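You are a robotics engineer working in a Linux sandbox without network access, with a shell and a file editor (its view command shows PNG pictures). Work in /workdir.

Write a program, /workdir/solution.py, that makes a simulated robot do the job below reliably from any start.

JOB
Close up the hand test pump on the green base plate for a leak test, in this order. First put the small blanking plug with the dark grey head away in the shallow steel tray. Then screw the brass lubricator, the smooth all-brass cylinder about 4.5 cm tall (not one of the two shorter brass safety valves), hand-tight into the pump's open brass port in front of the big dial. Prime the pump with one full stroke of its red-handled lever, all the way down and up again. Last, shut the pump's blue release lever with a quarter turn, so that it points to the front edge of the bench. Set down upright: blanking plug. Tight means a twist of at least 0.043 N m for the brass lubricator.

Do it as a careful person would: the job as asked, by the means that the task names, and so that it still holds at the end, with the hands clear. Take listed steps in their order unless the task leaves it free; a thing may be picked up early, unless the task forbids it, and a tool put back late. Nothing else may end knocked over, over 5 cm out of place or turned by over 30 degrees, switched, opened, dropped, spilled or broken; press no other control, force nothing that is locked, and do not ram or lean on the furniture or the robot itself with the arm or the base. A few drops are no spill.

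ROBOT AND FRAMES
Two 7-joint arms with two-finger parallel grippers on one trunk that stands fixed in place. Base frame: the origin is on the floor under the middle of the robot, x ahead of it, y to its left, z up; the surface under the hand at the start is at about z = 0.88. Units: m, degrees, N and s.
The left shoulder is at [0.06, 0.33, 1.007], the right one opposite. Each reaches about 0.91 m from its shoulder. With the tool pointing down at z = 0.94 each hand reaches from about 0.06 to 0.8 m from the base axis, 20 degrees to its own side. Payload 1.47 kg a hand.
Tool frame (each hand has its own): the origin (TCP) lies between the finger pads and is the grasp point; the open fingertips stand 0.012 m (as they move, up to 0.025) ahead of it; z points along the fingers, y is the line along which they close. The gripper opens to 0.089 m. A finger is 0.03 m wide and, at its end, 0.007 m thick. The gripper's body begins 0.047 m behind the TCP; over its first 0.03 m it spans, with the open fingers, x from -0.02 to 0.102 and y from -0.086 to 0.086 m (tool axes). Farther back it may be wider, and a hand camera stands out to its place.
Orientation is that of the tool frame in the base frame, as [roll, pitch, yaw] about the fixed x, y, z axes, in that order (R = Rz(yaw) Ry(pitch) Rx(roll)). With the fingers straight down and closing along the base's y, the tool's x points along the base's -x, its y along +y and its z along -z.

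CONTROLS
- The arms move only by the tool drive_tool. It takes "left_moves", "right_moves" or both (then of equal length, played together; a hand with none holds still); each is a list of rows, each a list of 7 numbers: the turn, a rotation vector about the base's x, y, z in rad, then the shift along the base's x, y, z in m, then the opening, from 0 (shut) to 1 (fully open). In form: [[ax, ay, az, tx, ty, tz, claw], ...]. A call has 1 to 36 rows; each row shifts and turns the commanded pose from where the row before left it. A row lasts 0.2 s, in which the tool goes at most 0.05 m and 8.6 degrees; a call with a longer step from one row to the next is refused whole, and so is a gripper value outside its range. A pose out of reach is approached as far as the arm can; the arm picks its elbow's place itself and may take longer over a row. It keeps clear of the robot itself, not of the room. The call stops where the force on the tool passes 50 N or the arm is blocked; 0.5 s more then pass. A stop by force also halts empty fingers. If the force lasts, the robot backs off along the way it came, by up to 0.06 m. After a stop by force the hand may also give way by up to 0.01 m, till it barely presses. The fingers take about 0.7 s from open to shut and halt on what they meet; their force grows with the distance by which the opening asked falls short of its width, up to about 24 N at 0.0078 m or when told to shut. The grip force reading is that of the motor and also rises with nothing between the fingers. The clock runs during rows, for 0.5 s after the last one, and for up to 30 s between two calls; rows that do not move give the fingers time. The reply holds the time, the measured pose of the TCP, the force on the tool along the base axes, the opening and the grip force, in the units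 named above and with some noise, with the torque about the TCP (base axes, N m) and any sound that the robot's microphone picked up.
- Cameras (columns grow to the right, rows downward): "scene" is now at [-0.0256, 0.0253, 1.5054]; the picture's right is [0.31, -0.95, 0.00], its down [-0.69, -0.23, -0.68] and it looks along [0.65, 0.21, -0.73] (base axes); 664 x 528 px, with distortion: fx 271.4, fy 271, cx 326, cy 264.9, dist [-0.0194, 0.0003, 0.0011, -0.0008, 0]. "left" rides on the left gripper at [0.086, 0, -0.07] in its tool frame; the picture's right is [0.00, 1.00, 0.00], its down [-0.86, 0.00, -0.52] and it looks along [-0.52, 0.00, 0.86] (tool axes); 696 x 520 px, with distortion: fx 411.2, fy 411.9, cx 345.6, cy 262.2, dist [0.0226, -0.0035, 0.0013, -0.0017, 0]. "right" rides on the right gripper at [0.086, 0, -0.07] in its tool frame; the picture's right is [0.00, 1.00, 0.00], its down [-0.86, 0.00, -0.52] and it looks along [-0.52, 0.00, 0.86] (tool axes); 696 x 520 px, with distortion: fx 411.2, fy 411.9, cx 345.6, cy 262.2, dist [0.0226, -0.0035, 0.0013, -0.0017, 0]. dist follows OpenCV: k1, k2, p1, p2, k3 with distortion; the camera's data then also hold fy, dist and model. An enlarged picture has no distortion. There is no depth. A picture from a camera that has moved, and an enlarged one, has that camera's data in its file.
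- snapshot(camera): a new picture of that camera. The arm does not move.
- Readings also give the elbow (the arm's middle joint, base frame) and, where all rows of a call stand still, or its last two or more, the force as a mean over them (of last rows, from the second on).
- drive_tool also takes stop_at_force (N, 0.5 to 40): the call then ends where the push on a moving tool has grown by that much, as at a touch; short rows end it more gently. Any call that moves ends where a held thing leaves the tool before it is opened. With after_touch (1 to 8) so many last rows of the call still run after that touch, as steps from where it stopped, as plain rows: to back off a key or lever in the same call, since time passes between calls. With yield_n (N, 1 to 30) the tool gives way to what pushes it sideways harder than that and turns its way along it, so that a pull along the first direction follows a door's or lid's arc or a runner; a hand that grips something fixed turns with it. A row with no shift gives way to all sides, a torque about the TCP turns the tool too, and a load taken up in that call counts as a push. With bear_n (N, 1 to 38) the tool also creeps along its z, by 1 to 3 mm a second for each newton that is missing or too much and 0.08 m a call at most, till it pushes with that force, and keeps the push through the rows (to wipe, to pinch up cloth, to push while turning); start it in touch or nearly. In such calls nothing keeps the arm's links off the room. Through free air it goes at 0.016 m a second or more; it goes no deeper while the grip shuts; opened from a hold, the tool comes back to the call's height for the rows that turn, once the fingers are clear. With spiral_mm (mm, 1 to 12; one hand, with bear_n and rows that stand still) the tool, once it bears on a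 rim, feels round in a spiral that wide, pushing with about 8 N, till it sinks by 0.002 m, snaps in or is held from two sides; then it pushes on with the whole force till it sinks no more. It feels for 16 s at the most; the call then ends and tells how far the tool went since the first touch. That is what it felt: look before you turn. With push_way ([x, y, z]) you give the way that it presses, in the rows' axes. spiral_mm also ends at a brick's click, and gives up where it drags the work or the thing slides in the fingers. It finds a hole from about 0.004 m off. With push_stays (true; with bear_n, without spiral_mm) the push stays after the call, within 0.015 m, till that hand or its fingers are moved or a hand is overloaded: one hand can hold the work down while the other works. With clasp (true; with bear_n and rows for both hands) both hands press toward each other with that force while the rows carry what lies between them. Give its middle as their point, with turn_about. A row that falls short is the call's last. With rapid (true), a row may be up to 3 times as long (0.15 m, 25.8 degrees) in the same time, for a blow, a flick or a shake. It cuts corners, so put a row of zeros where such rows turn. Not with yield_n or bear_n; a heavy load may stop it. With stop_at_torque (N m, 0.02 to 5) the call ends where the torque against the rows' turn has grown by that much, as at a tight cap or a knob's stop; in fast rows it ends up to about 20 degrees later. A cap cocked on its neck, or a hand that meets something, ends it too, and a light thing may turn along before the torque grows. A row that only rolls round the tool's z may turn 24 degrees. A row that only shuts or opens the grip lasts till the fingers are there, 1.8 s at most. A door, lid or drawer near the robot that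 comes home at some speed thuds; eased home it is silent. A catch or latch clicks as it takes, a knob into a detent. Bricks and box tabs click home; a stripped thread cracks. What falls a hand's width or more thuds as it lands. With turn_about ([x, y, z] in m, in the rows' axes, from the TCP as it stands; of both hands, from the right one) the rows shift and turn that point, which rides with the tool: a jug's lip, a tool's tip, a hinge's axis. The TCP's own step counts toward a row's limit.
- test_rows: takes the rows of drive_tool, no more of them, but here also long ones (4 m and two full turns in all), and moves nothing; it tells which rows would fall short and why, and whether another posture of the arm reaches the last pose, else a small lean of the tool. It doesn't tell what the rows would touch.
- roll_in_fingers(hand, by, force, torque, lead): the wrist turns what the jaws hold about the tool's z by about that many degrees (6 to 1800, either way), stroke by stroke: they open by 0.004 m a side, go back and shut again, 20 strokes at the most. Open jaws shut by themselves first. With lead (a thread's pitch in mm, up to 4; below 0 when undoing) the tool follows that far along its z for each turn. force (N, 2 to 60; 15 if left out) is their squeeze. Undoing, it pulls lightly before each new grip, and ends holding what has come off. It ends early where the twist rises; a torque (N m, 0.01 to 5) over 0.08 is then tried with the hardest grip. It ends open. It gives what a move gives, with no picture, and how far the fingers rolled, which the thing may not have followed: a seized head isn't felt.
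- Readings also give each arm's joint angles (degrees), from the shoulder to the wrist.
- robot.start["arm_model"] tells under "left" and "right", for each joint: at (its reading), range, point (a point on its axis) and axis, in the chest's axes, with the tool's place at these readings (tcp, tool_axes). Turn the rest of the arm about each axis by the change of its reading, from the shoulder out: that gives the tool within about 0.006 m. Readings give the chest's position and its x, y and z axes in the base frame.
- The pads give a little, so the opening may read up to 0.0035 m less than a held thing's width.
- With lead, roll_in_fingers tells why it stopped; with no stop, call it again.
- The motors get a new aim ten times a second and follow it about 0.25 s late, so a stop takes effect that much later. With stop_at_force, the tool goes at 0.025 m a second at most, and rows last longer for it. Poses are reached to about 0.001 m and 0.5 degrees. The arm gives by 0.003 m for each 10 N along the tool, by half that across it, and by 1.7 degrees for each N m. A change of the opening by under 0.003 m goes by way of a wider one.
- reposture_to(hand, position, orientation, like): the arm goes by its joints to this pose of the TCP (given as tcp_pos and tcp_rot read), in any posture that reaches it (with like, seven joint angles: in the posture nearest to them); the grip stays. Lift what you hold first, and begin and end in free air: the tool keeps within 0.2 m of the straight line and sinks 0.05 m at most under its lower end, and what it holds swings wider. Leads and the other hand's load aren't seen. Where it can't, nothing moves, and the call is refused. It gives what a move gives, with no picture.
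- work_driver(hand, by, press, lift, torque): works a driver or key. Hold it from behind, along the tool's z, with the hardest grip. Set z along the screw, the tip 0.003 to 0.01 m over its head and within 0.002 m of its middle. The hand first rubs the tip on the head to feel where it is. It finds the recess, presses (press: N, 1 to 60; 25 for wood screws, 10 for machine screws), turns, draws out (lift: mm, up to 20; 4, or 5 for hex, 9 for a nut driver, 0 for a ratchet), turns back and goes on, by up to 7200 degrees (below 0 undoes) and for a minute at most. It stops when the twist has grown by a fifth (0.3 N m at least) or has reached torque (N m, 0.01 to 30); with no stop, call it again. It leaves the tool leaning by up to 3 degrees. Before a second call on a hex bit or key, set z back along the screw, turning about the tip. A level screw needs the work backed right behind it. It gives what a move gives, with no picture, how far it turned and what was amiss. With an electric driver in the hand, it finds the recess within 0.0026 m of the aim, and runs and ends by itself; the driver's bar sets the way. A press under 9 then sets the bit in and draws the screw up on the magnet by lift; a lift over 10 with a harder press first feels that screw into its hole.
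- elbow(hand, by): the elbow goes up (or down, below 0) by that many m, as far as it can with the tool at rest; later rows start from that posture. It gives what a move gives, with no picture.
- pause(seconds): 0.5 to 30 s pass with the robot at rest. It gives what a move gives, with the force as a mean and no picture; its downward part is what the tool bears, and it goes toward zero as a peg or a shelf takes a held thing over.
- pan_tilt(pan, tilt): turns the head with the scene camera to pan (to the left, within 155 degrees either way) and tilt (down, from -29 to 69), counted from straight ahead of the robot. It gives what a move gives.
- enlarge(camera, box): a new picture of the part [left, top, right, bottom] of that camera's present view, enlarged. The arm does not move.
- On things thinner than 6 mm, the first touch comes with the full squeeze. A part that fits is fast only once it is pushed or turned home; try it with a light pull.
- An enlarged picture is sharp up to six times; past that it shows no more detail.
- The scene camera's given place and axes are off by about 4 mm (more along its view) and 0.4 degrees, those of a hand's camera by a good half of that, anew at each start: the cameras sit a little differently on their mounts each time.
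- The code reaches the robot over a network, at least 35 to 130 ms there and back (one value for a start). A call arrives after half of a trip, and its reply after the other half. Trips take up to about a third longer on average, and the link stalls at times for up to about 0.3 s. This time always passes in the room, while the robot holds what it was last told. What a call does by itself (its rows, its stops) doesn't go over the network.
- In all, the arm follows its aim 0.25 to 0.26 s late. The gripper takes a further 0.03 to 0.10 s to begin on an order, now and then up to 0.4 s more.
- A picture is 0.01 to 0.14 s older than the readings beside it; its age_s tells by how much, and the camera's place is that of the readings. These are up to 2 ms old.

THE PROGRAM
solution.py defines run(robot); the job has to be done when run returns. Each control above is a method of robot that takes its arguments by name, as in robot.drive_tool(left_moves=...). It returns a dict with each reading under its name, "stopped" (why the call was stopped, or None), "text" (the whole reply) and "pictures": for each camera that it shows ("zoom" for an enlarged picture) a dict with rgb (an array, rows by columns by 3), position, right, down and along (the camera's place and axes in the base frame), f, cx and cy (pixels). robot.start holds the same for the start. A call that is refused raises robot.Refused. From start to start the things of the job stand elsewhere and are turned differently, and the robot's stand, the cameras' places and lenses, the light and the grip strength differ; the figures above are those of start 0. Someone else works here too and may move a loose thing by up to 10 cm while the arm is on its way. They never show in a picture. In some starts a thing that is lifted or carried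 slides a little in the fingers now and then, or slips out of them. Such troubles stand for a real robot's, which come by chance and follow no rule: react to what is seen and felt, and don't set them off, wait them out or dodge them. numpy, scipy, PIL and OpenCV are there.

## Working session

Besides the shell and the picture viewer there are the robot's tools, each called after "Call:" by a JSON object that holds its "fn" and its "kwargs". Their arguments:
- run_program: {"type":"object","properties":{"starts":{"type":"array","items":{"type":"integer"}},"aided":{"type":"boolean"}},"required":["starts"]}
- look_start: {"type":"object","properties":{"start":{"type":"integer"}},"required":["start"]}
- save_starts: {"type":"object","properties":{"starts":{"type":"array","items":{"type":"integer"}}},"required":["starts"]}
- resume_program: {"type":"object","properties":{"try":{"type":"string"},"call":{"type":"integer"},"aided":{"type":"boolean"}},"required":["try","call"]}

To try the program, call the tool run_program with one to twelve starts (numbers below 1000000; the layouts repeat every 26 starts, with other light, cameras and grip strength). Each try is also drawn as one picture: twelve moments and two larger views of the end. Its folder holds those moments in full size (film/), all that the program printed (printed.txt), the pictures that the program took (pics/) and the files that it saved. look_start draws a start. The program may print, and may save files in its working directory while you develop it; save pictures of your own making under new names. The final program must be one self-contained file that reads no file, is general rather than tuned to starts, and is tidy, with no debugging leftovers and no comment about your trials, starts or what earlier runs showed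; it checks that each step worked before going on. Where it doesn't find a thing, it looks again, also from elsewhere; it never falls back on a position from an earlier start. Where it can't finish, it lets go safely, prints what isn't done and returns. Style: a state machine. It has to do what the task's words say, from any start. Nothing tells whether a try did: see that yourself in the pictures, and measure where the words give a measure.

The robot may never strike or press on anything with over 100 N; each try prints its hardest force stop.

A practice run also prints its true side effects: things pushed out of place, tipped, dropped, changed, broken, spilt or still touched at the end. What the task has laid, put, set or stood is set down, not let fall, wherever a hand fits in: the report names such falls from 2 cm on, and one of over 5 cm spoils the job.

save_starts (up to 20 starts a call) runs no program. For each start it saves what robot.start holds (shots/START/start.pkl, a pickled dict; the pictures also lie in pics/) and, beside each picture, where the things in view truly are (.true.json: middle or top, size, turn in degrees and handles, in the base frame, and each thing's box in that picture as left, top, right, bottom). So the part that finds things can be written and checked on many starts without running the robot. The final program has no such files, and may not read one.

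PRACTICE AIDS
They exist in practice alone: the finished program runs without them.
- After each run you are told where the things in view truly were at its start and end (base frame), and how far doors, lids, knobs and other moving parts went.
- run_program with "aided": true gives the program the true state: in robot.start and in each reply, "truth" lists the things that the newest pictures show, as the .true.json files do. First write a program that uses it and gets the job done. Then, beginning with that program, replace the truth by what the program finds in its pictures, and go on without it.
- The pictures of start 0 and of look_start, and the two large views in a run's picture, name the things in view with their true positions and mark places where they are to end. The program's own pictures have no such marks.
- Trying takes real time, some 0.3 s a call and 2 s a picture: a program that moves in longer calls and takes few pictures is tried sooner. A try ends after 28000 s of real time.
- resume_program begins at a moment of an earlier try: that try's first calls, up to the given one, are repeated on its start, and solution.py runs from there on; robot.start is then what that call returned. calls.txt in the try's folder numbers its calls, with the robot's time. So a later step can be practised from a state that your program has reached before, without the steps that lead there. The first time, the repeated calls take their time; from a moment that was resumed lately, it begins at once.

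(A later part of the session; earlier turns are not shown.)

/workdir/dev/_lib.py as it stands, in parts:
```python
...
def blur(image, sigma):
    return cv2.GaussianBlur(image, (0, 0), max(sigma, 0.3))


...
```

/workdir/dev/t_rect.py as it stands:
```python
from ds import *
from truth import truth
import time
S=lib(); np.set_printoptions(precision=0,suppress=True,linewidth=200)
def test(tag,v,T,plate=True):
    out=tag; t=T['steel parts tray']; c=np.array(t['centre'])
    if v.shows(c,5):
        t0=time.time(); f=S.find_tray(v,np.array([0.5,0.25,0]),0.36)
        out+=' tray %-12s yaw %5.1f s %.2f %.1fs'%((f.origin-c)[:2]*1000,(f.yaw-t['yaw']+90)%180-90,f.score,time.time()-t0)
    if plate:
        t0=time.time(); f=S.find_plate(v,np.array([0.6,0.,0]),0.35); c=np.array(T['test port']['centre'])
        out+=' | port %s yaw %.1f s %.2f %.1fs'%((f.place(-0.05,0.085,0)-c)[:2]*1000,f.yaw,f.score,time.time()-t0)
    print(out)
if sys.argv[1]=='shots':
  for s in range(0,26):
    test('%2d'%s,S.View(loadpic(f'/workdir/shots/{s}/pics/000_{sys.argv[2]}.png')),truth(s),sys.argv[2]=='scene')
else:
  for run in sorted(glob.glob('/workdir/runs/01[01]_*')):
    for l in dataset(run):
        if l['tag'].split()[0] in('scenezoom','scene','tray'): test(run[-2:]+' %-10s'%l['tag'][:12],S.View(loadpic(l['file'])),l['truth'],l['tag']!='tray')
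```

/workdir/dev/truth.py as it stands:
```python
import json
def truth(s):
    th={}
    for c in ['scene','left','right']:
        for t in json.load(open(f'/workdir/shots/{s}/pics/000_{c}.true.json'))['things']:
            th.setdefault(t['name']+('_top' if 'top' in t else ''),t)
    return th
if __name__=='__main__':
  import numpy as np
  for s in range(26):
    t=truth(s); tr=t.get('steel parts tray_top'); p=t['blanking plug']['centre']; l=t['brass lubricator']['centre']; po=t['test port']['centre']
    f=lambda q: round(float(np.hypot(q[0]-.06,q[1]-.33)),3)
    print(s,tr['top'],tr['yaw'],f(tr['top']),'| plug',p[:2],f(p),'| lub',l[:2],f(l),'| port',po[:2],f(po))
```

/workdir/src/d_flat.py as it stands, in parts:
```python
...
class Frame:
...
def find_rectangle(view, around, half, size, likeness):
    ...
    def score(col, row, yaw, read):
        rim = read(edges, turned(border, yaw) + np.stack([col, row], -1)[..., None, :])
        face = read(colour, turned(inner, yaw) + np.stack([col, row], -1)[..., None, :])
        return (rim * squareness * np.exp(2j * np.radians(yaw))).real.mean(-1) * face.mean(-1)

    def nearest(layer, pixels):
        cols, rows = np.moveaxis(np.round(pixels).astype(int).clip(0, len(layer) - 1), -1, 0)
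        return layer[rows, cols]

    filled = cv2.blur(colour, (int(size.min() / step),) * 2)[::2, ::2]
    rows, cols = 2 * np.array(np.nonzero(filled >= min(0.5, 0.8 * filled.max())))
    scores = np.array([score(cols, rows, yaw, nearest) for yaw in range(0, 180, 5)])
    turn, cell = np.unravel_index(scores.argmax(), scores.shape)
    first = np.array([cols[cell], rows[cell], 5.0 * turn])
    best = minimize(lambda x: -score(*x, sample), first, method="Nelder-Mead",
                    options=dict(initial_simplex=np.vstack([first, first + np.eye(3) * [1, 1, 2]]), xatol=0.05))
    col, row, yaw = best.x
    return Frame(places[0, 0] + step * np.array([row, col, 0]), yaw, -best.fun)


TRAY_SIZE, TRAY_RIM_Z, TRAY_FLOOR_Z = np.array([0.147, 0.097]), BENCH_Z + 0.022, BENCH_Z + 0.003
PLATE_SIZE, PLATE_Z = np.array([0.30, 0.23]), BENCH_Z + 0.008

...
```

View /workdir/view/m1.png

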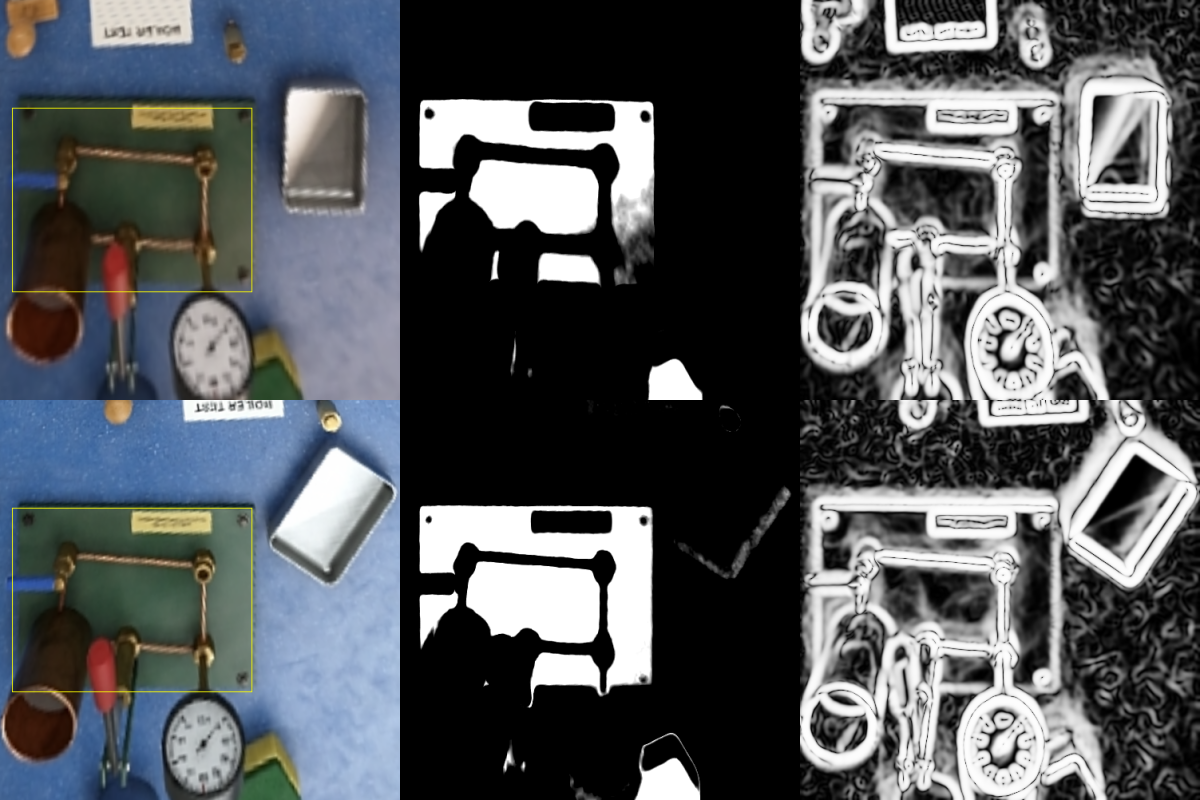

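```bash
cd /workdir; python3 - <<'E'
s=open('src/d_flat.py').read()
s=s.replace('''    filled = cv2.blur(colour, (int(size.min() / step),) * 2)[::2, ::2]
    rows, cols = 2 * np.array(np.nonzero(filled >= min(0.5, 0.8 * filled.max())))
    scores = np.array([score(cols, rows, yaw, nearest) for yaw in range(0, 180, 5)])
''','''    standout = np.subtract(*(cv2.blur(colour, (int(span / step),) * 2) for span in (size[1], 2 * size[0])))[::2, ::2]
    rows, cols = 2 * np.array(np.unravel_index(np.argsort(-standout, axis=None)[:1200], standout.shape))
    scores = np.array([score(cols, rows, yaw, nearest) for yaw in range(0, 180, 5)])
''').replace('np.array([0.30, 0.23])','np.array([0.29, 0.23])')
open('src/d_flat.py','w').write(s)
E
cd dev; sed -i "s/t=T\['steel parts tray'\]; c=np.array(t\['centre'\])/t=dict(T['steel parts tray_top']); t['yaw']+=90; c=np.array(t['top'])/; s/0.085,0/0.08,0/" t_rect.py;  timeout 200 python3 -u t_rect.py runs; timeout 300 python3 -u t_rect.py shots left | paste - -; timeout 300 python3 -u t_rect.py shots scene
```

```text
t0 scene      tray [-12.   3.]  yaw  -1.1 s 0.91 0.9s | port [-11.  -2.] yaw -0.3 s 0.29 0.7s
t0 scenezoom  tray [-12.   2.]  yaw  -1.0 s 0.93 0.9s | port [-17.  -2.] yaw 1.0 s 0.32 0.7s
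t0 tray       tray [-3. -1.]    yaw   0.0 s 0.88 0.9s
t3 scene      tray [-3.  3.]    yaw  -0.9 s 0.91 0.4s | port [-10.  -0.] yaw -0.1 s 0.37 0.3s
t3 scenezoom  tray [-3.  3.]    yaw  -0.8 s 0.92 0.4s | port [-9.  9.] yaw -0.1 s 0.29 0.4s
t3 tray       tray [-2. -2.]    yaw   0.2 s 0.84 0.4s
t6 scene      tray [-2.  2.]    yaw   0.5 s 0.91 0.4s | port [-4. -5.] yaw -0.1 s 0.32 0.4s
t6 scenezoom  tray [-3.  1.]    yaw   0.2 s 0.93 0.4s | port [-4. -6.] yaw 0.0 s 0.33 0.4s
t6 tray       tray [-2. -2.]    yaw   0.5 s 0.88 0.4s
 0 tray [-8. -2.]    yaw  -0.5 s 0.91 0.5s	 1 tray [ 2. -1.]    yaw   0.5 s 0.85 0.5s
 2 tray [-5.  1.]    yaw  -0.1 s 0.93 0.5s	 3 tray [-4. -2.]    yaw  -0.1 s 0.90 0.4s
 4 tray [-4.  2.]    yaw  -0.2 s 0.90 0.4s	 5 tray [-1. -0.]    yaw   1.1 s 0.91 0.4s
 6 tray [ 2. -5.]    yaw   2.2 s 0.83 0.5s	 7 tray [-8.  7.]    yaw  -2.1 s 0.81 0.5s
 8 tray [-7. -2.]    yaw   0.2 s 0.90 0.5s	 9 tray [-7. -2.]    yaw  -0.1 s 0.92 0.5s
10 tray [-4. -4.]    yaw  -0.2 s 0.93 0.7s	11 tray [-14.  -7.]  yaw  -0.3 s 0.87 0.7s
12 tray [-1.  4.]    yaw  -0.5 s 0.92 0.6s	13 tray [-8.  0.]    yaw  -0.4 s 0.92 0.6s
14 tray [-0.  1.]    yaw   0.4 s 0.85 0.6s	15 tray [-6. -3.]    yaw   0.4 s 0.92 0.6s
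16 tray [-7.  1.]    yaw   0.3 s 0.84 0.4s	17 tray [-1.  1.]    yaw  -1.6 s 0.84 0.4s
18 tray [-11.  -3.]  yaw  -0.2 s 0.91 0.4s	19 tray [-7.  0.]    yaw  -0.4 s 0.90 0.4s
20 tray [-7. -2.]    yaw   0.4 s 0.93 0.4s	21 tray [-4. -1.]    yaw  -1.0 s 0.85 0.4s
22 tray [-3. -6.]    yaw  -0.2 s 0.85 0.4s	23 tray [ 0. -4.]    yaw  -0.1 s 0.84 0.6s
24 tray [-4. -2.]    yaw  -0.7 s 0.89 0.6s	25 tray [-3. -4.]    yaw   0.4 s 0.92 0.6s
 0 tray [-13.   3.]  yaw  -0.9 s 0.91 0.4s | port [-13.   0.] yaw -1.3 s 0.30 0.4s
 1 tray [-19.  11.]  yaw   0.3 s 0.80 0.4s | port [-16.   6.] yaw 0.8 s 0.33 0.4s
 2 tray [-5. -5.]    yaw  -0.1 s 0.91 0.4s | port [-5. -6.] yaw -0.5 s 0.21 0.4s
 3 tray [-4.  5.]    yaw  -0.7 s 0.90 0.4s | port [-11.  -0.] yaw -0.0 s 0.38 0.4s
 4 tray [-6. -1.]    yaw  -0.6 s 0.88 0.4s | port [-6. -7.] yaw -1.5 s 0.32 0.4s
 5 tray [4. 9.]      yaw  -0.1 s 0.89 0.4s | port [7. 6.] yaw -0.9 s 0.29 0.4s
 6 tray [-1.  2.]    yaw   0.0 s 0.91 0.4s | port [-4. -6.] yaw 0.0 s 0.32 0.4s
 7 tray [1. 7.]      yaw  -0.7 s 0.79 0.4s | port [ 4. -3.] yaw -0.2 s 0.28 0.4s
 8 tray [-14.   3.]  yaw  -0.6 s 0.90 0.4s | port [-17.   2.] yaw 0.0 s 0.33 0.4s
 9 tray [ 0. -0.]    yaw  -1.3 s 0.92 0.4s | port [ 2. -1.] yaw -0.9 s 0.28 0.4s
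10 tray [-8.  0.]    yaw   0.6 s 0.88 0.4s | port [-11.  -5.] yaw -0.1 s 0.31 0.4s
11 tray [-1.  2.]    yaw   2.0 s 0.86 0.4s | port [-4.  0.] yaw 0.8 s 0.32 0.4s
12 tray [ 3. -1.]    yaw  -0.8 s 0.92 0.4s | port [ 6. -0.] yaw -0.0 s 0.27 0.4s
13 tray [-12. -11.]  yaw  -0.8 s 0.91 0.4s | port [-12. -11.] yaw -0.1 s 0.14 0.4s
14 tray [ 6. -7.]    yaw   0.1 s 0.74 0.5s | port [-6. -9.] yaw -0.5 s 0.29 0.4s
15 tray [5. 5.]      yaw   1.0 s 0.92 0.5s | port [9. 1.] yaw 0.7 s 0.28 0.4s
16 tray [-15.   1.]  yaw  -0.6 s 0.76 0.4s | port [-17.  -4.] yaw -0.9 s 0.36 0.4s
17 tray [-11.   0.]  yaw   0.6 s 0.63 0.4s | port [-17.  -0.] yaw -0.3 s 0.29 0.4s
18 tray [-12.   5.]  yaw   0.3 s 0.93 0.4s | port [-13.   2.] yaw 1.2 s 0.29 0.4s
19 tray [-8.  9.]    yaw   0.4 s 0.91 0.4s | port [-6.  3.] yaw 0.9 s 0.30 0.4s
20 tray [6. 5.]      yaw   0.1 s 0.90 0.4s | port [1. 5.] yaw -0.0 s 0.32 0.4s
21 tray [ 141. -168.] yaw -26.8 s 0.41 0.4s | port [-4. -0.] yaw -0.0 s 0.30 0.4s
22 tray [ 8. -0.]    yaw  -0.6 s 0.82 0.4s | port [-1.  1.] yaw -0.3 s 0.32 0.4s
23 tray [11.  7.]    yaw   0.5 s 0.75 0.4s | port [2. 3.] yaw 0.5 s 0.31 0.4s
24 tray [-7.  8.]    yaw   1.9 s 0.89 0.4s | port [-5.  7.] yaw 0.4 s 0.17 0.4s
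25 tray [-13. -10.]  yaw   0.6 s 0.86 0.4s | port [-13. -11.] yaw 1.2 s 0.29 0.3s
```

```bash
cd /workdir; tail -n +30 runs/007_start0/solution.py | cut -c1-220; echo ------; tail -n +30 runs/006_start0/solution.py | cut -c1-220; grep -h -o "stopped in.*" runs/007_start0/printed.txt | sort | uniq | cut -c1-400 | head -5; grep -h -o "stopped in.*" runs/009_start2/printed.txt | cut -c1-400
```

```text
def lev(o):
    return [(t['name'][:4],t['now']) for t in o['truth'] if 'lever' in t['name']]
def run(robot):
    b=B(robot); h='right'
    def rep(tag,o): print(tag,o[h+'_tcp_pos'],o[h+'_tcp_rot'],'F',o[h+'_wrist_force'],o.get(h+'_mean force'),'T',o[h+'_torque'],o[h+'_finger_gap'],o[h+'_finger_force'],lev(o),(o['stopped'] or '')[:80],[l for l in o['text
    b.go('left',[0.3,0.33,1.2],down(30))
    piv=np.array([0.729,-0.03,0.98])
    def at(a,r=0.18): return piv+r*np.array([-np.cos(np.radians(20-a)),0,np.sin(np.radians(20-a))])
    b.go(h,at(0)+[-0.02,0,0.11],down(0,0),g=0.6)
    b.call('snapshot',camera=h)
    b.go(h,at(0)+[0,0,0.06],down(0,5))
    b.go(h,at(0)+[0,0,0.008],down(0,5),step=0.02)
    rep('shut',b.call('drive_tool',right_moves=[[0]*7])); b.grip[h]=0
    b.call('snapshot',camera=h)
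    def arc(deg,n,**k):
        return b.call('drive_tool',right_moves=[[0,-np.radians(deg)/n,0,0,0,0,0]]*n+[[0]*7]*(0 if k else 3),turn_about=list(map(float,piv-b.pos(h))),**k)
    for i in range(7): rep('down',arc(4,2))
    rep('end',arc(5,10,stop_at_force=8))
    b.call('snapshot',camera=h)
    for i in range(7): rep('up',arc(-4,2))
    rep('end',arc(-5,10,stop_at_force=8))
    rep('open',b.call('drive_tool',right_moves=[[0]*6+[0.6]])); b.grip[h]=0.6
    b.go(h,at(0)+[0,0,0.07],down(0,0))
    v=np.array([0.585,-0.105,0.946])
    b.go(h,v+[0.0,-0.06,0.15],down(0,0))
    b.go(h,v+[0.0,-0.045,0.08],down(0,0))
    b.call('snapshot',camera=h)
    b.go(h,v+[0.03,-0.045,0.05],g=0.0)
    b.go(h,v+[0.03,-0.045,0.0],step=0.02)
    # closed fingertips: 0.030 along x, 0.014 along y
    def tip(a):
        d=np.array([-np.sin(np.radians(a)),-np.cos(np.radians(a)),0]); n=np.array([np.cos(np.radians(a)),-np.sin(np.radians(a)),0])
        return v+0.042*d+n*0.0065+[0.015*np.cos(np.radians(a))**0.5 if a<90 else 0,-0.007*min(1,a/10),0]
    for a in range(0,91,10):
        o=b.call('drive_tool',right_moves=b.rows(h,tip(a),down(0),step=0.004)+[[0]*7]*2); rep('push %d'%a,o)
    o=b.call('drive_tool',right_moves=[[0,0,0,0,0.001,0,0]]*8,stop_at_force=6); rep('end',o)
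    b.go(h,b.pos(h)+[0,-0.008,0])
    b.go(h,b.pos(h)+[0,0,0.06])
    b.go(h,g=0.8)
    b.call('snapshot',camera=h)
------
def short(o):
    return ' | '.join(l for l in o['text'].split('\n') if not l.startswith(('right','chest','head','left_elbow','left_joint','left joints')))
def lub(o):
    return [(t['centre'],t['yaw'],t['tilt'],t['foot_top_z']) for t in o['truth'] if t['name']=='brass lubricator']
def run(robot):
    b=B(robot); b.grip['left']=0
    print(lub(robot.start))
    p=b.pos('left')
    def rep(tag,o): print(tag,o['left_tcp_pos'],o['left_tcp_rot'],'F',o['left_wrist_force'],'T',o['left_torque'],o['left_finger_gap'],o['left_finger_force'],lub(o),(o['stopped'] or '')[:80])
    def mv(*a,**k):
        o=b.call('drive_tool',left_moves=b.rows('left',*a,**k)); return o
    # first stroke
    o=b.call('drive_tool',left_moves=[[0,0,-np.radians(3.5),0,0,0,0]]*4); rep('first',o)
    for i in range(18):
        o=b.call('drive_tool',left_moves=[[0]*6+[0.38]]); rep('open',o); b.grip['left']=0.38
        o=mv(p,down(26),ang=8); 
        o=b.call('drive_tool',left_moves=[[0]*6+[0.0]]); rep('shut',o); b.grip['left']=0
        o=b.call('drive_tool',left_moves=[[0,0,-np.radians(4),0,0,0,0]]*10,stop_at_torque=0.1); rep('TURN %d'%i,o)
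        if o['stopped']: 
            print(short(o)); print(short(b.call('pause',seconds=2))); break
    b.call('enlarge',camera='left',box=[246,260,446,410])
    for i in range(12):
        o=b.call('drive_tool',left_moves=[[0,0,-np.radians(1),0,0,0,0]]*2); rep('MORE %d'%i,o)
        if 'sound' in o['text']: print(short(o))
stopped in row 5 (right hand): the force on the tool changed by as much as was a []
stopped in row 9 (right hand): the force on the tool changed by as much as was a ['heard: thud']
stopped in row 9 (right hand): the force on the tool changed by as much as was a []
stopped in row 10 (left hand): the force on the tool changed by as much as was asked; the commanded pose now lies on the row's line, as far along as the tool got  
stopped in row 4 (left hand): the held thing left the tool; the commanded pose is now the measured one  
```

```bash
cd /workdir; cut -c1-170 runs/007_start0/printed.txt | head -60 | awk 'NR%2==1'; tail -22 runs/006_start0/printed.txt | cut -c1-200
```

```text
left go [0.3  0.33 1.2 ] -> [0.2993 0.3298 1.2006] [-180.0, 0.0, -149.7] F [-0.5, -0.1, -1.1] T [-0.04, 0.01, -0.05] gap 0.0888 0.0 J [32.8, -41.0, -15.8, 110.1, -10.9, 1
right go [ 0.5599 -0.03    1.1016] -> [ 0.5598 -0.03    1.1008] [-179.9, -4.8, 179.9] F [-0.5, 0.1, 0.7] T [0.0, -0.01, -0.02] gap 0.0528 0.1 J [31.1, 30.9, -2.1, 51.8, 3
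shut [0.5595, -0.03, 1.0487] [179.8, -5.1, 179.9] F [-3.2, -2.0, 0.2] [-2.18, -1.68, 0.32] T [-0.1, -0.19, 0.03] 0.0235 23.3 [('pump', -0.0), ('rele', 90.0)]  []
down [0.5517, -0.0302, 1.0254] [179.9, 2.6, 179.9] F [-2.1, -4.5, 2.2] [-2.97, -3.97, 0.96] T [0.11, 0.05, 0.06] 0.0235 24.1 [('pump', 7.7), ('rele', 90.0)]  []
down [0.5473, -0.0301, 1.0003] [179.9, 10.7, 179.9] F [-3.5, -4.4, 1.6] [-3.57, -3.74, 1.1] T [0.03, 0.08, 0.06] 0.0235 23.5 [('pump', 15.7), ('rele', 90.0)]  []
down [0.546, -0.03, 0.975] [-180.0, 18.9, 179.9] F [-3.4, -3.6, 1.6] [-2.95, -3.3, 1.31] T [0.09, -0.03, 0.11] 0.0235 23.7 [('pump', 23.7), ('rele', 90.0)]  []
end [0.5477, -0.0302, 0.9543] [180.0, 26.9, 180.0] F [-3.5, -2.2, 1.8] None T [0.04, -0.13, 0.14] 0.0235 24.4 [('pump', 30.0), ('rele', 90.0)] stopped in row 9 (right han
up [0.5457, -0.0301, 0.9806] [179.9, 18.5, 180.0] F [-1.6, -2.9, 0.5] [-1.16, -2.45, 0.39] T [-0.1, 0.21, -0.07] 0.0235 23.7 [('pump', 21.7), ('rele', 90.0)]  []
up [0.5477, -0.0302, 1.0061] [-180.0, 10.4, 180.0] F [-2.2, -3.8, 1.1] [-2.35, -3.25, 0.75] T [-0.04, 0.13, 0.15] 0.0235 23.6 [('pump', 13.7), ('rele', 90.0)]  []
up [0.5528, -0.0301, 1.0305] [-180.0, 2.6, -180.0] F [-3.1, -3.4, 1.3] [-3.2, -3.72, 1.14] T [-0.21, 0.09, 0.05] 0.0235 24.4 [('pump', 5.9), ('rele', 90.0)]  []
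end [0.5595, -0.03, 1.0489] [-180.0, -5.3, 180.0] F [0.2, -0.4, -0.7] None T [-0.25, 0.06, -0.03] 0.0235 23.8 [('pump', 0.0), ('rele', 90.0)] stopped in row 9 (right hand
right go [ 0.5599 -0.03    1.1116] -> [ 0.5601 -0.031   1.1112] [179.8, -0.2, -180.0] F [-0.2, -0.5, 0.2] T [-0.01, 0.0, 0.02] gap 0.0531 0.0 J [30.6, 25.4, 0.3, 59.3, 0.
right go [ 0.585 -0.15   1.026] -> [ 0.585  -0.149   1.0279] [-179.7, 0.1, 180.0] F [-1.0, -0.6, 0.8] T [0.01, -0.04, 0.0] gap 0.0531 0.0 J [20.5, 15.5, -1.6, 87.4, 0.2, 
right go [ 0.615 -0.15   0.946] -> [ 0.6147 -0.1501  0.9443] [-179.8, 0.1, 180.0] F [0.5, 0.5, 0.4] T [0.01, 0.01, 0.01] gap 0.0 19.7 J [21.4, 22.9, -4.1, 90.6, 1.5, 66.5
push 10 [0.5993, -0.1544, 0.9446] [-179.9, 0.2, -180.0] F [1.5, 1.5, -1.9] [1.5, 1.18, -1.31] T [0.07, -0.09, -0.03] 0.0 19.2 [('pump', -0.0), ('rele', 81.9)]  []
push 30 [0.5824, -0.152, 0.9456] [179.9, -0.3, 179.9] F [0.4, 0.3, -0.6] [1.34, -1.23, -1.92] T [-0.01, -0.01, 0.0] 0.0 19.3 [('pump', -0.0), ('rele', 59.0)]  []
push 50 [0.5692, -0.1417, 0.9485] [180.0, -0.1, 179.8] F [1.1, -1.0, -0.1] [0.51, -0.25, 0.27] T [-0.04, -0.01, 0.0] 0.0 19.1 [('pump', -0.0), ('rele', 36.5)]  []
push 70 [0.5556, -0.1325, 0.9448] [180.0, -0.1, 179.8] F [0.0, -0.3, 0.5] [-0.19, -0.46, -0.38] T [0.0, 0.0, -0.02] 0.0 19.3 [('pump', -0.0), ('rele', 11.2)]  []
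push 90 [0.5463, -0.1241, 0.9466] [-179.6, 0.1, 179.7] F [5.1, -8.0, -0.4] [4.18, -7.72, -0.1] T [-0.1, -0.03, -0.06] 0.0 19.1 [('pump', -0.0), ('rele', -0.0)]  []
right go [ 0.5451 -0.1322  0.9467] -> [ 0.5429 -0.1313  0.9455] [180.0, -0.1, -179.9] F [0.1, -0.1, -0.3] T [0.01, -0.05, -0.02] gap 0.0 19.0 J [23.8, 11.1, -1.6, 106.9, 
right go None -> [ 0.5436 -0.1321  1.0053] [-180.0, 0.2, -179.9] F [-0.6, -0.5, -0.4] T [0.02, 0.01, -0.02] gap 0.0707 0.0 J [23.4, 8.7, -1.2, 100.1, 0.1, 71.0, -157.9] N
shut [0.5951, 0.0647, 0.946] [179.9, 0.1, -153.7] F [0.8, -0.1, -0.7] T [0.02, -0.01, 0.06] 0.0231 23.7 [([0.595, 0.065, 0.924], 14.0, 0, [0.901, 0.946])] 
TURN 15 [0.5951, 0.0648, 0.9459] [179.9, 0.1, 166.1] F [-0.8, -0.3, 1.0] T [0.03, 0.02, 0.01] 0.0231 24.1 [([0.595, 0.065, 0.924], -27.0, 0, [0.901, 0.946])] 
open [0.5951, 0.0648, 0.9459] [179.9, 0.1, 166.1] F [-0.2, -0.7, -0.2] T [-0.02, 0.01, 0.0] 0.0333 0.0 [([0.595, 0.065, 0.924], -27.0, 0, [0.901, 0.946])] 
shut [0.5947, 0.0648, 0.9463] [-179.9, 0.1, -153.8] F [1.9, -1.5, -0.3] T [-0.05, -0.01, -0.03] 0.0235 24.0 [([0.595, 0.065, 0.924], -27.0, 0, [0.901, 0.946])] 
TURN 16 [0.5947, 0.0651, 0.9463] [-179.9, -0.1, 166.1] F [0.9, -0.6, 1.0] T [-0.04, -0.03, 0.0] 0.0235 23.7 [([0.595, 0.065, 0.924], -67.0, 0, [0.901, 0.946])] 
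open [0.5948, 0.065, 0.9475] [-179.9, -0.1, 166.0] F [-0.4, 0.1, 0.2] T [-0.02, -0.02, -0.02] 0.0339 0.2 [([0.595, 0.065, 0.924], -67.0, 0, [0.901, 0.946])] 
shut [0.595, 0.0652, 0.9447] [-179.8, 0.0, -154.0] F [1.6, -1.7, -0.6] T [-0.03, -0.04, 0.05] 0.0239 23.8 [([0.595, 0.065, 0.924], -67.0, 0, [0.901, 0.946])] 
TURN 17 [0.5943, 0.0649, 0.9447] [-179.9, 0.1, -177.7] F [-1.3, 0.1, 0.2] T [0.0, -0.03, -0.05] 0.0239 24.2 [([0.595, 0.065, 0.924], -87.0, 0, [0.901, 0.946])] stopped in row 8 (left hand): the torque
t: 131.9 | left_tcp_pos: [0.5943, 0.0649, 0.9447] | left_tcp_rot: [-179.9, 0.1, -177.7] | left_wrist_force: [-1.3, 0.1, 0.2] | left_torque: [0.0, -0.03, -0.05] | left_finger_gap: 0.0239 | left_finger_
t: 134.5 | left_tcp_pos: [0.5943, 0.0649, 0.9447] | left_tcp_rot: [-179.9, 0.1, -177.7] | left_wrist_force: [-1.8, -0.8, -0.8] | left_mean force: [-1.46, 0.28, 0.14] | left_torque: [0.03, 0.02, -0.05]
MORE 0 [0.5943, 0.0649, 0.9447] [-179.9, 0.1, -179.3] F [0.3, 0.8, 0.1] T [0.02, 0.0, 0.08] 0.0239 23.9 [([0.595, 0.065, 0.924], -89.0, 0, [0.901, 0.946])] 
MORE 1 [0.5944, 0.0649, 0.9446] [-179.9, 0.1, 179.1] F [-1.1, -0.2, 0.1] T [0.02, 0.01, 0.33] 0.0239 23.9 [([0.595, 0.065, 0.923], -90.0, 0, [0.901, 0.946])] 
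MORE 2 [0.5947, 0.0649, 0.9447] [-179.9, 0.2, 177.0] F [0.2, -0.4, -0.1] T [-0.01, -0.01, 0.24] 0.0239 24.2 [([0.595, 0.065, 0.923], -90.0, 0, [0.901, 0.946])] 
MORE 3 [0.595, 0.0649, 0.9447] [-179.9, 0.2, 174.9] F [0.3, 0.2, -0.7] T [0.03, -0.03, 0.19] 0.0239 24.2 [([0.595, 0.065, 0.923], -90.0, 0, [0.901, 0.946])] 
MORE 4 [0.5952, 0.0649, 0.9448] [-179.9, 0.3, 172.6] F [2.4, -1.1, 0.3] T [0.03, -0.03, 0.17] 0.0236 24.2 [([0.595, 0.065, 0.923], -90.0, 0, [0.901, 0.946])] 
MORE 5 [0.5949, 0.0649, 0.9447] [180.0, 0.2, 170.9] F [0.4, 0.2, -0.4] T [0.01, 0.0, 0.14] 0.0236 23.4 [([0.595, 0.065, 0.923], -90.0, 0, [0.901, 0.946])] 
MORE 6 [0.595, 0.0649, 0.9447] [180.0, 0.2, 168.9] F [0.2, 0.5, 0.0] T [-0.02, 0.02, 0.18] 0.0236 24.0 [([0.595, 0.065, 0.923], -90.0, 0, [0.901, 0.946])] 
MORE 7 [0.595, 0.0649, 0.9447] [180.0, 0.2, 166.6] F [0.2, -0.3, 0.7] T [-0.01, -0.03, 0.2] 0.0232 24.2 [([0.595, 0.065, 0.923], -90.0, 0, [0.901, 0.946])] 
MORE 8 [0.5951, 0.0649, 0.9447] [180.0, 0.2, 165.1] F [0.6, -0.6, 1.1] T [-0.03, 0.01, 0.26] 0.0232 24.2 [([0.595, 0.065, 0.923], -90.0, 0, [0.901, 0.946])] 
MORE 9 [0.5952, 0.0648, 0.9447] [180.0, 0.2, 163.1] F [-0.5, -0.3, 0.3] T [0.02, 0.03, 0.33] 0.0232 23.6 [([0.595, 0.065, 0.923], -90.0, 0, [0.901, 0.946])] 
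MORE 10 [0.5953, 0.0648, 0.9447] [-180.0, 0.3, 161.2] F [-0.2, -1.1, -0.2] T [0.01, 0.03, 0.32] 0.0238 24.2 [([0.595, 0.065, 0.923], -90.0, 0, [0.901, 0.946])] 
MORE 11 [0.5949, 0.0649, 0.9447] [179.9, 0.3, 159.1] F [-0.6, 0.9, 0.3] T [0.02, -0.02, 0.34] 0.0238 23.9 [([0.595, 0.065, 0.923], -90.0, 0, [0.901, 0.946])] 
```

```bash
cd /workdir && ls src dev runs && wc -l src/*.py && cat src/a_head.py src/b_view.py
```

```text
dev:
_lib.py
base.py
ds.py
geo.py
mont.py
o.py
p1.py
p2.py
p3.py
p4.py
p5.py
p6.py
p7.py
p8.py
summ.py
t_cal.py
t_cal2.py
t_col.py
t_dims.py
t_fit.py
t_prof.py
t_prof2.py
t_rect.py
t_spot.py
t_v.py
truth.py

runs:
003_start0
004_start0
005_start0
006_start0
007_start0
008_start0
009_start1
009_start10
009_start12
009_start16
009_start17
009_start18
009_start19
009_start2
009_start24
009_start3
009_start5
009_start7
010_start0
010_start3
010_start6

src:
a_head.py
b_view.py
c_shape.py
d_flat.py
   47 src/a_head.py
  122 src/b_view.py
  231 src/c_shape.py
   82 src/d_flat.py
  482 total
"""Close up the hand test pump for a leak test.

The left hand stands the blanking plug in the tray and screws the lubricator
into the port; the right hand works the pump lever and shuts the release lever.
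Everything is found in the robot's own pictures. `Job` is the state machine.
Lengths are in metres, angles in degrees, all in the robot's base frame.
"""
from copy import copy
from dataclasses import dataclass

import cv2
import numpy as np
from scipy.ndimage import map_coordinates, maximum_filter
from scipy.optimize import least_squares, minimize
from scipy.spatial.transform import Rotation

MM = 0.001
UP = np.array([0.0, 0.0, 1.0])
BENCH_Z = 0.88


def unit(vector):
    return np.asarray(vector, float) / np.linalg.norm(vector)


def heading(degrees):
    """The level unit vector that points this many degrees left of straight ahead."""
    return np.array([np.cos(np.radians(degrees)), np.sin(np.radians(degrees)), 0.0])


def bearing(vector):
    return float(np.degrees(np.arctan2(vector[1], vector[0])))


def at_height(point, z):
    return np.array([point[0], point[1], z])


def apart(a, b):
    """Distance between two points as seen from above."""
    return float(np.hypot(a[0] - b[0], a[1] - b[1]))


def ramp(value, low, high):
    return np.clip((value - low) / (high - low), 0.0, 1.0)


# --------------------------------------------------------------------------- pictures

class View:
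    """A picture with its camera; `mount` corrects the camera's place and axes."""

    def __init__(self, picture, mount=(0.0,) * 6):
        self.picture = picture
        self.rgb = np.asarray(picture["rgb"], np.float32)
        axes = np.array([picture[name] for name in ("right", "down", "along")], float)
        self.eye = np.array(picture["position"], float) + np.asarray(mount[:3]) @ axes
        self.axes = Rotation.from_rotvec(mount[3:]).as_matrix() @ axes
        self.focal = np.array([picture["f"], picture.get("fy", picture["f"])], float)
        self.centre = np.array([picture["cx"], picture["cy"]], float)
        self.dist = picture.get("dist")

    def pixels(self, points):
        local = (np.asarray(points, float) - self.eye) @ self.axes.T
        flat = local[..., :2] / np.maximum(local[..., 2:], 1e-3)
        if self.dist is not None:
            x, y = np.moveaxis(flat.clip(-2, 2), -1, 0)
            k1, k2, p1, p2, k3 = self.dist
            r2 = x * x + y * y
            gain = 1 + r2 * (k1 + r2 * (k2 + r2 * k3))
            flat = np.stack([x * gain + 2 * p1 * x * y + p2 * (r2 + 2 * x * x),
                             y * gain + 2 * p2 * x * y + p1 * (r2 + 2 * y * y)], -1)
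        return flat * self.focal + self.centre

    def on_level(self, pixels, z):
        """Where the rays through these pixels meet the level plane at height z."""
        flat = (np.asarray(pixels, float).reshape(-1, 2) - self.centre) / self.focal
        if self.dist is not None:
            flat = cv2.undistortPoints(flat[:, None], np.eye(3), np.array(self.dist, float))[:, 0]
        rays = np.column_stack([flat, np.ones(len(flat))]) @ self.axes
        return self.eye + rays * ((z - self.eye[2]) / np.minimum(rays[:, 2], -1e-3))[:, None]

    def shows(self, points, margin=0):
        where = self.pixels(points)
        return ((where >= margin) & (where < np.array(self.rgb.shape[1::-1]) - 1 - margin)).all(-1)

    def pixel_size(self, point):
        return float((np.asarray(point) - self.eye) @ self.axes[2] / self.focal[0])

    def shrunk(self, factor):
        """The same view with `factor` times fewer pixels each way."""
        small = copy(self)
        if factor > 1:
            small.rgb = cv2.resize(self.rgb, None, fx=1 / factor, fy=1 / factor, interpolation=cv2.INTER_AREA)
            small.focal, small.centre = self.focal / factor, (self.centre + 0.5) / factor - 0.5
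        return small

    def top_view(self, middle, half, step):
        """The level plane through `middle` as a picture with rows along x and columns along y.

        Returns the picture, the mask of what the camera saw, and each pixel's place.
        """
        offsets = np.arange(-half, half + step / 2, step)
        places = middle + np.stack(np.meshgrid(offsets, offsets, [0.0], indexing="ij"), -1)[:, :, 0]
        where = self.pixels(places).astype(np.float32)
        source = blur(self.rgb, 0.4 * step / abs(self.pixel_size(middle)))
        image = cv2.remap(source, where[..., 0], where[..., 1], cv2.INTER_LINEAR,
                          borderMode=cv2.BORDER_REPLICATE)
        return image, self.shows(places), places


def blur(image, sigma):
    return cv2.GaussianBlur(image, (0, 0), max(sigma, 0.3))


def sample(image, pixels):
    return map_coordinates(image, [pixels[..., 1], pixels[..., 0]], order=1, mode="constant")


def warmth(rgb):
    """Above zero for brass and copper, near zero for grey, well below for the blue bench."""
    return (rgb[..., 0] - rgb[..., 2]) / (rgb[..., 0] + rgb[..., 2] + 20)


def bench_like(rgb):
    return ramp(-warmth(rgb), 0.08, 0.18) * ramp(rgb[..., 2], 55, 85)


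def fit_mount(pictures):
    """How a hand camera sits on its mount, from its pictures of one patch of speckled bench."""
    views = [View(picture) for picture in pictures]
    middle = views[0].on_level(views[0].centre * [1, 0.6], BENCH_Z)[0]
    step, patch, slack = 0.6 * MM, 20, 14
    tops = [view.top_view(middle, 0.16, step) for view in views]
    speckle = [blur(top[0][..., 0], 0.8) - blur(top[0][..., 0], 4) for top in tops]
    usable = [cv2.blur(bench_like(top[0]) * top[1], (2 * patch, 2 * patch)) > 0.9 for top in tops]
    spots = range(patch + slack, len(speckle[0]) - patch - slack, 30)
    matches = []
    for first, second in [(a, b) for a in range(len(views)) for b in range(a)]:
        here, there = [], []
        for row, col in [(r, c) for r in spots for c in spots]:
            if not (usable[first][row, col] and usable[second][row, col]):
                continue
            piece, field = (speckle[k][row - half:row + half + 1, col - half:col + half + 1]
                            for k, half in ((first, patch), (second, patch + slack)))
            likeness = cv2.matchTemplate(field, piece, cv2.TM_CCOEFF_NORMED)
            r, c = np.unravel_index(likeness.argmax(), likeness.shape)
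            if likeness[r, c] < 0.5 or min(r, c) == 0 or max(r, c) == 2 * slack:
                continue
            shift = [k - slack + (line[0] - line[2]) / (2 * (line[0] - 2 * line[1] + line[2]) - 1e-9)
                     for k, line in ((r, likeness[r - 1:r + 2, c]), (c, likeness[r, c - 1:c + 2]))]
            here.append(tops[first][2][row, col])
            there.append(here[-1] + step * np.array([*shift, 0]))
        if here:
            matches.append((first, second, views[first].pixels(here), views[second].pixels(there)))
    if sum(len(match[2]) for match in matches) < 15:
        return None
    lenses = [{**picture, "rgb": np.zeros((1, 1, 3))} for picture in pictures]
    spread = np.array([2 * MM] * 3 + [np.radians(0.2)] * 3)

    def misfit(scaled):
        moved = [View(lens, scaled * spread) for lens in lenses]
        gaps = [(moved[a].on_level(here, BENCH_Z) - moved[b].on_level(there, BENCH_Z))[:, :2].ravel()
                for a, b, here, there in matches]
        return np.concatenate([np.concatenate(gaps) / (0.3 * MM), scaled])

    return least_squares(misfit, np.zeros(6), loss="soft_l1").x * spread
```

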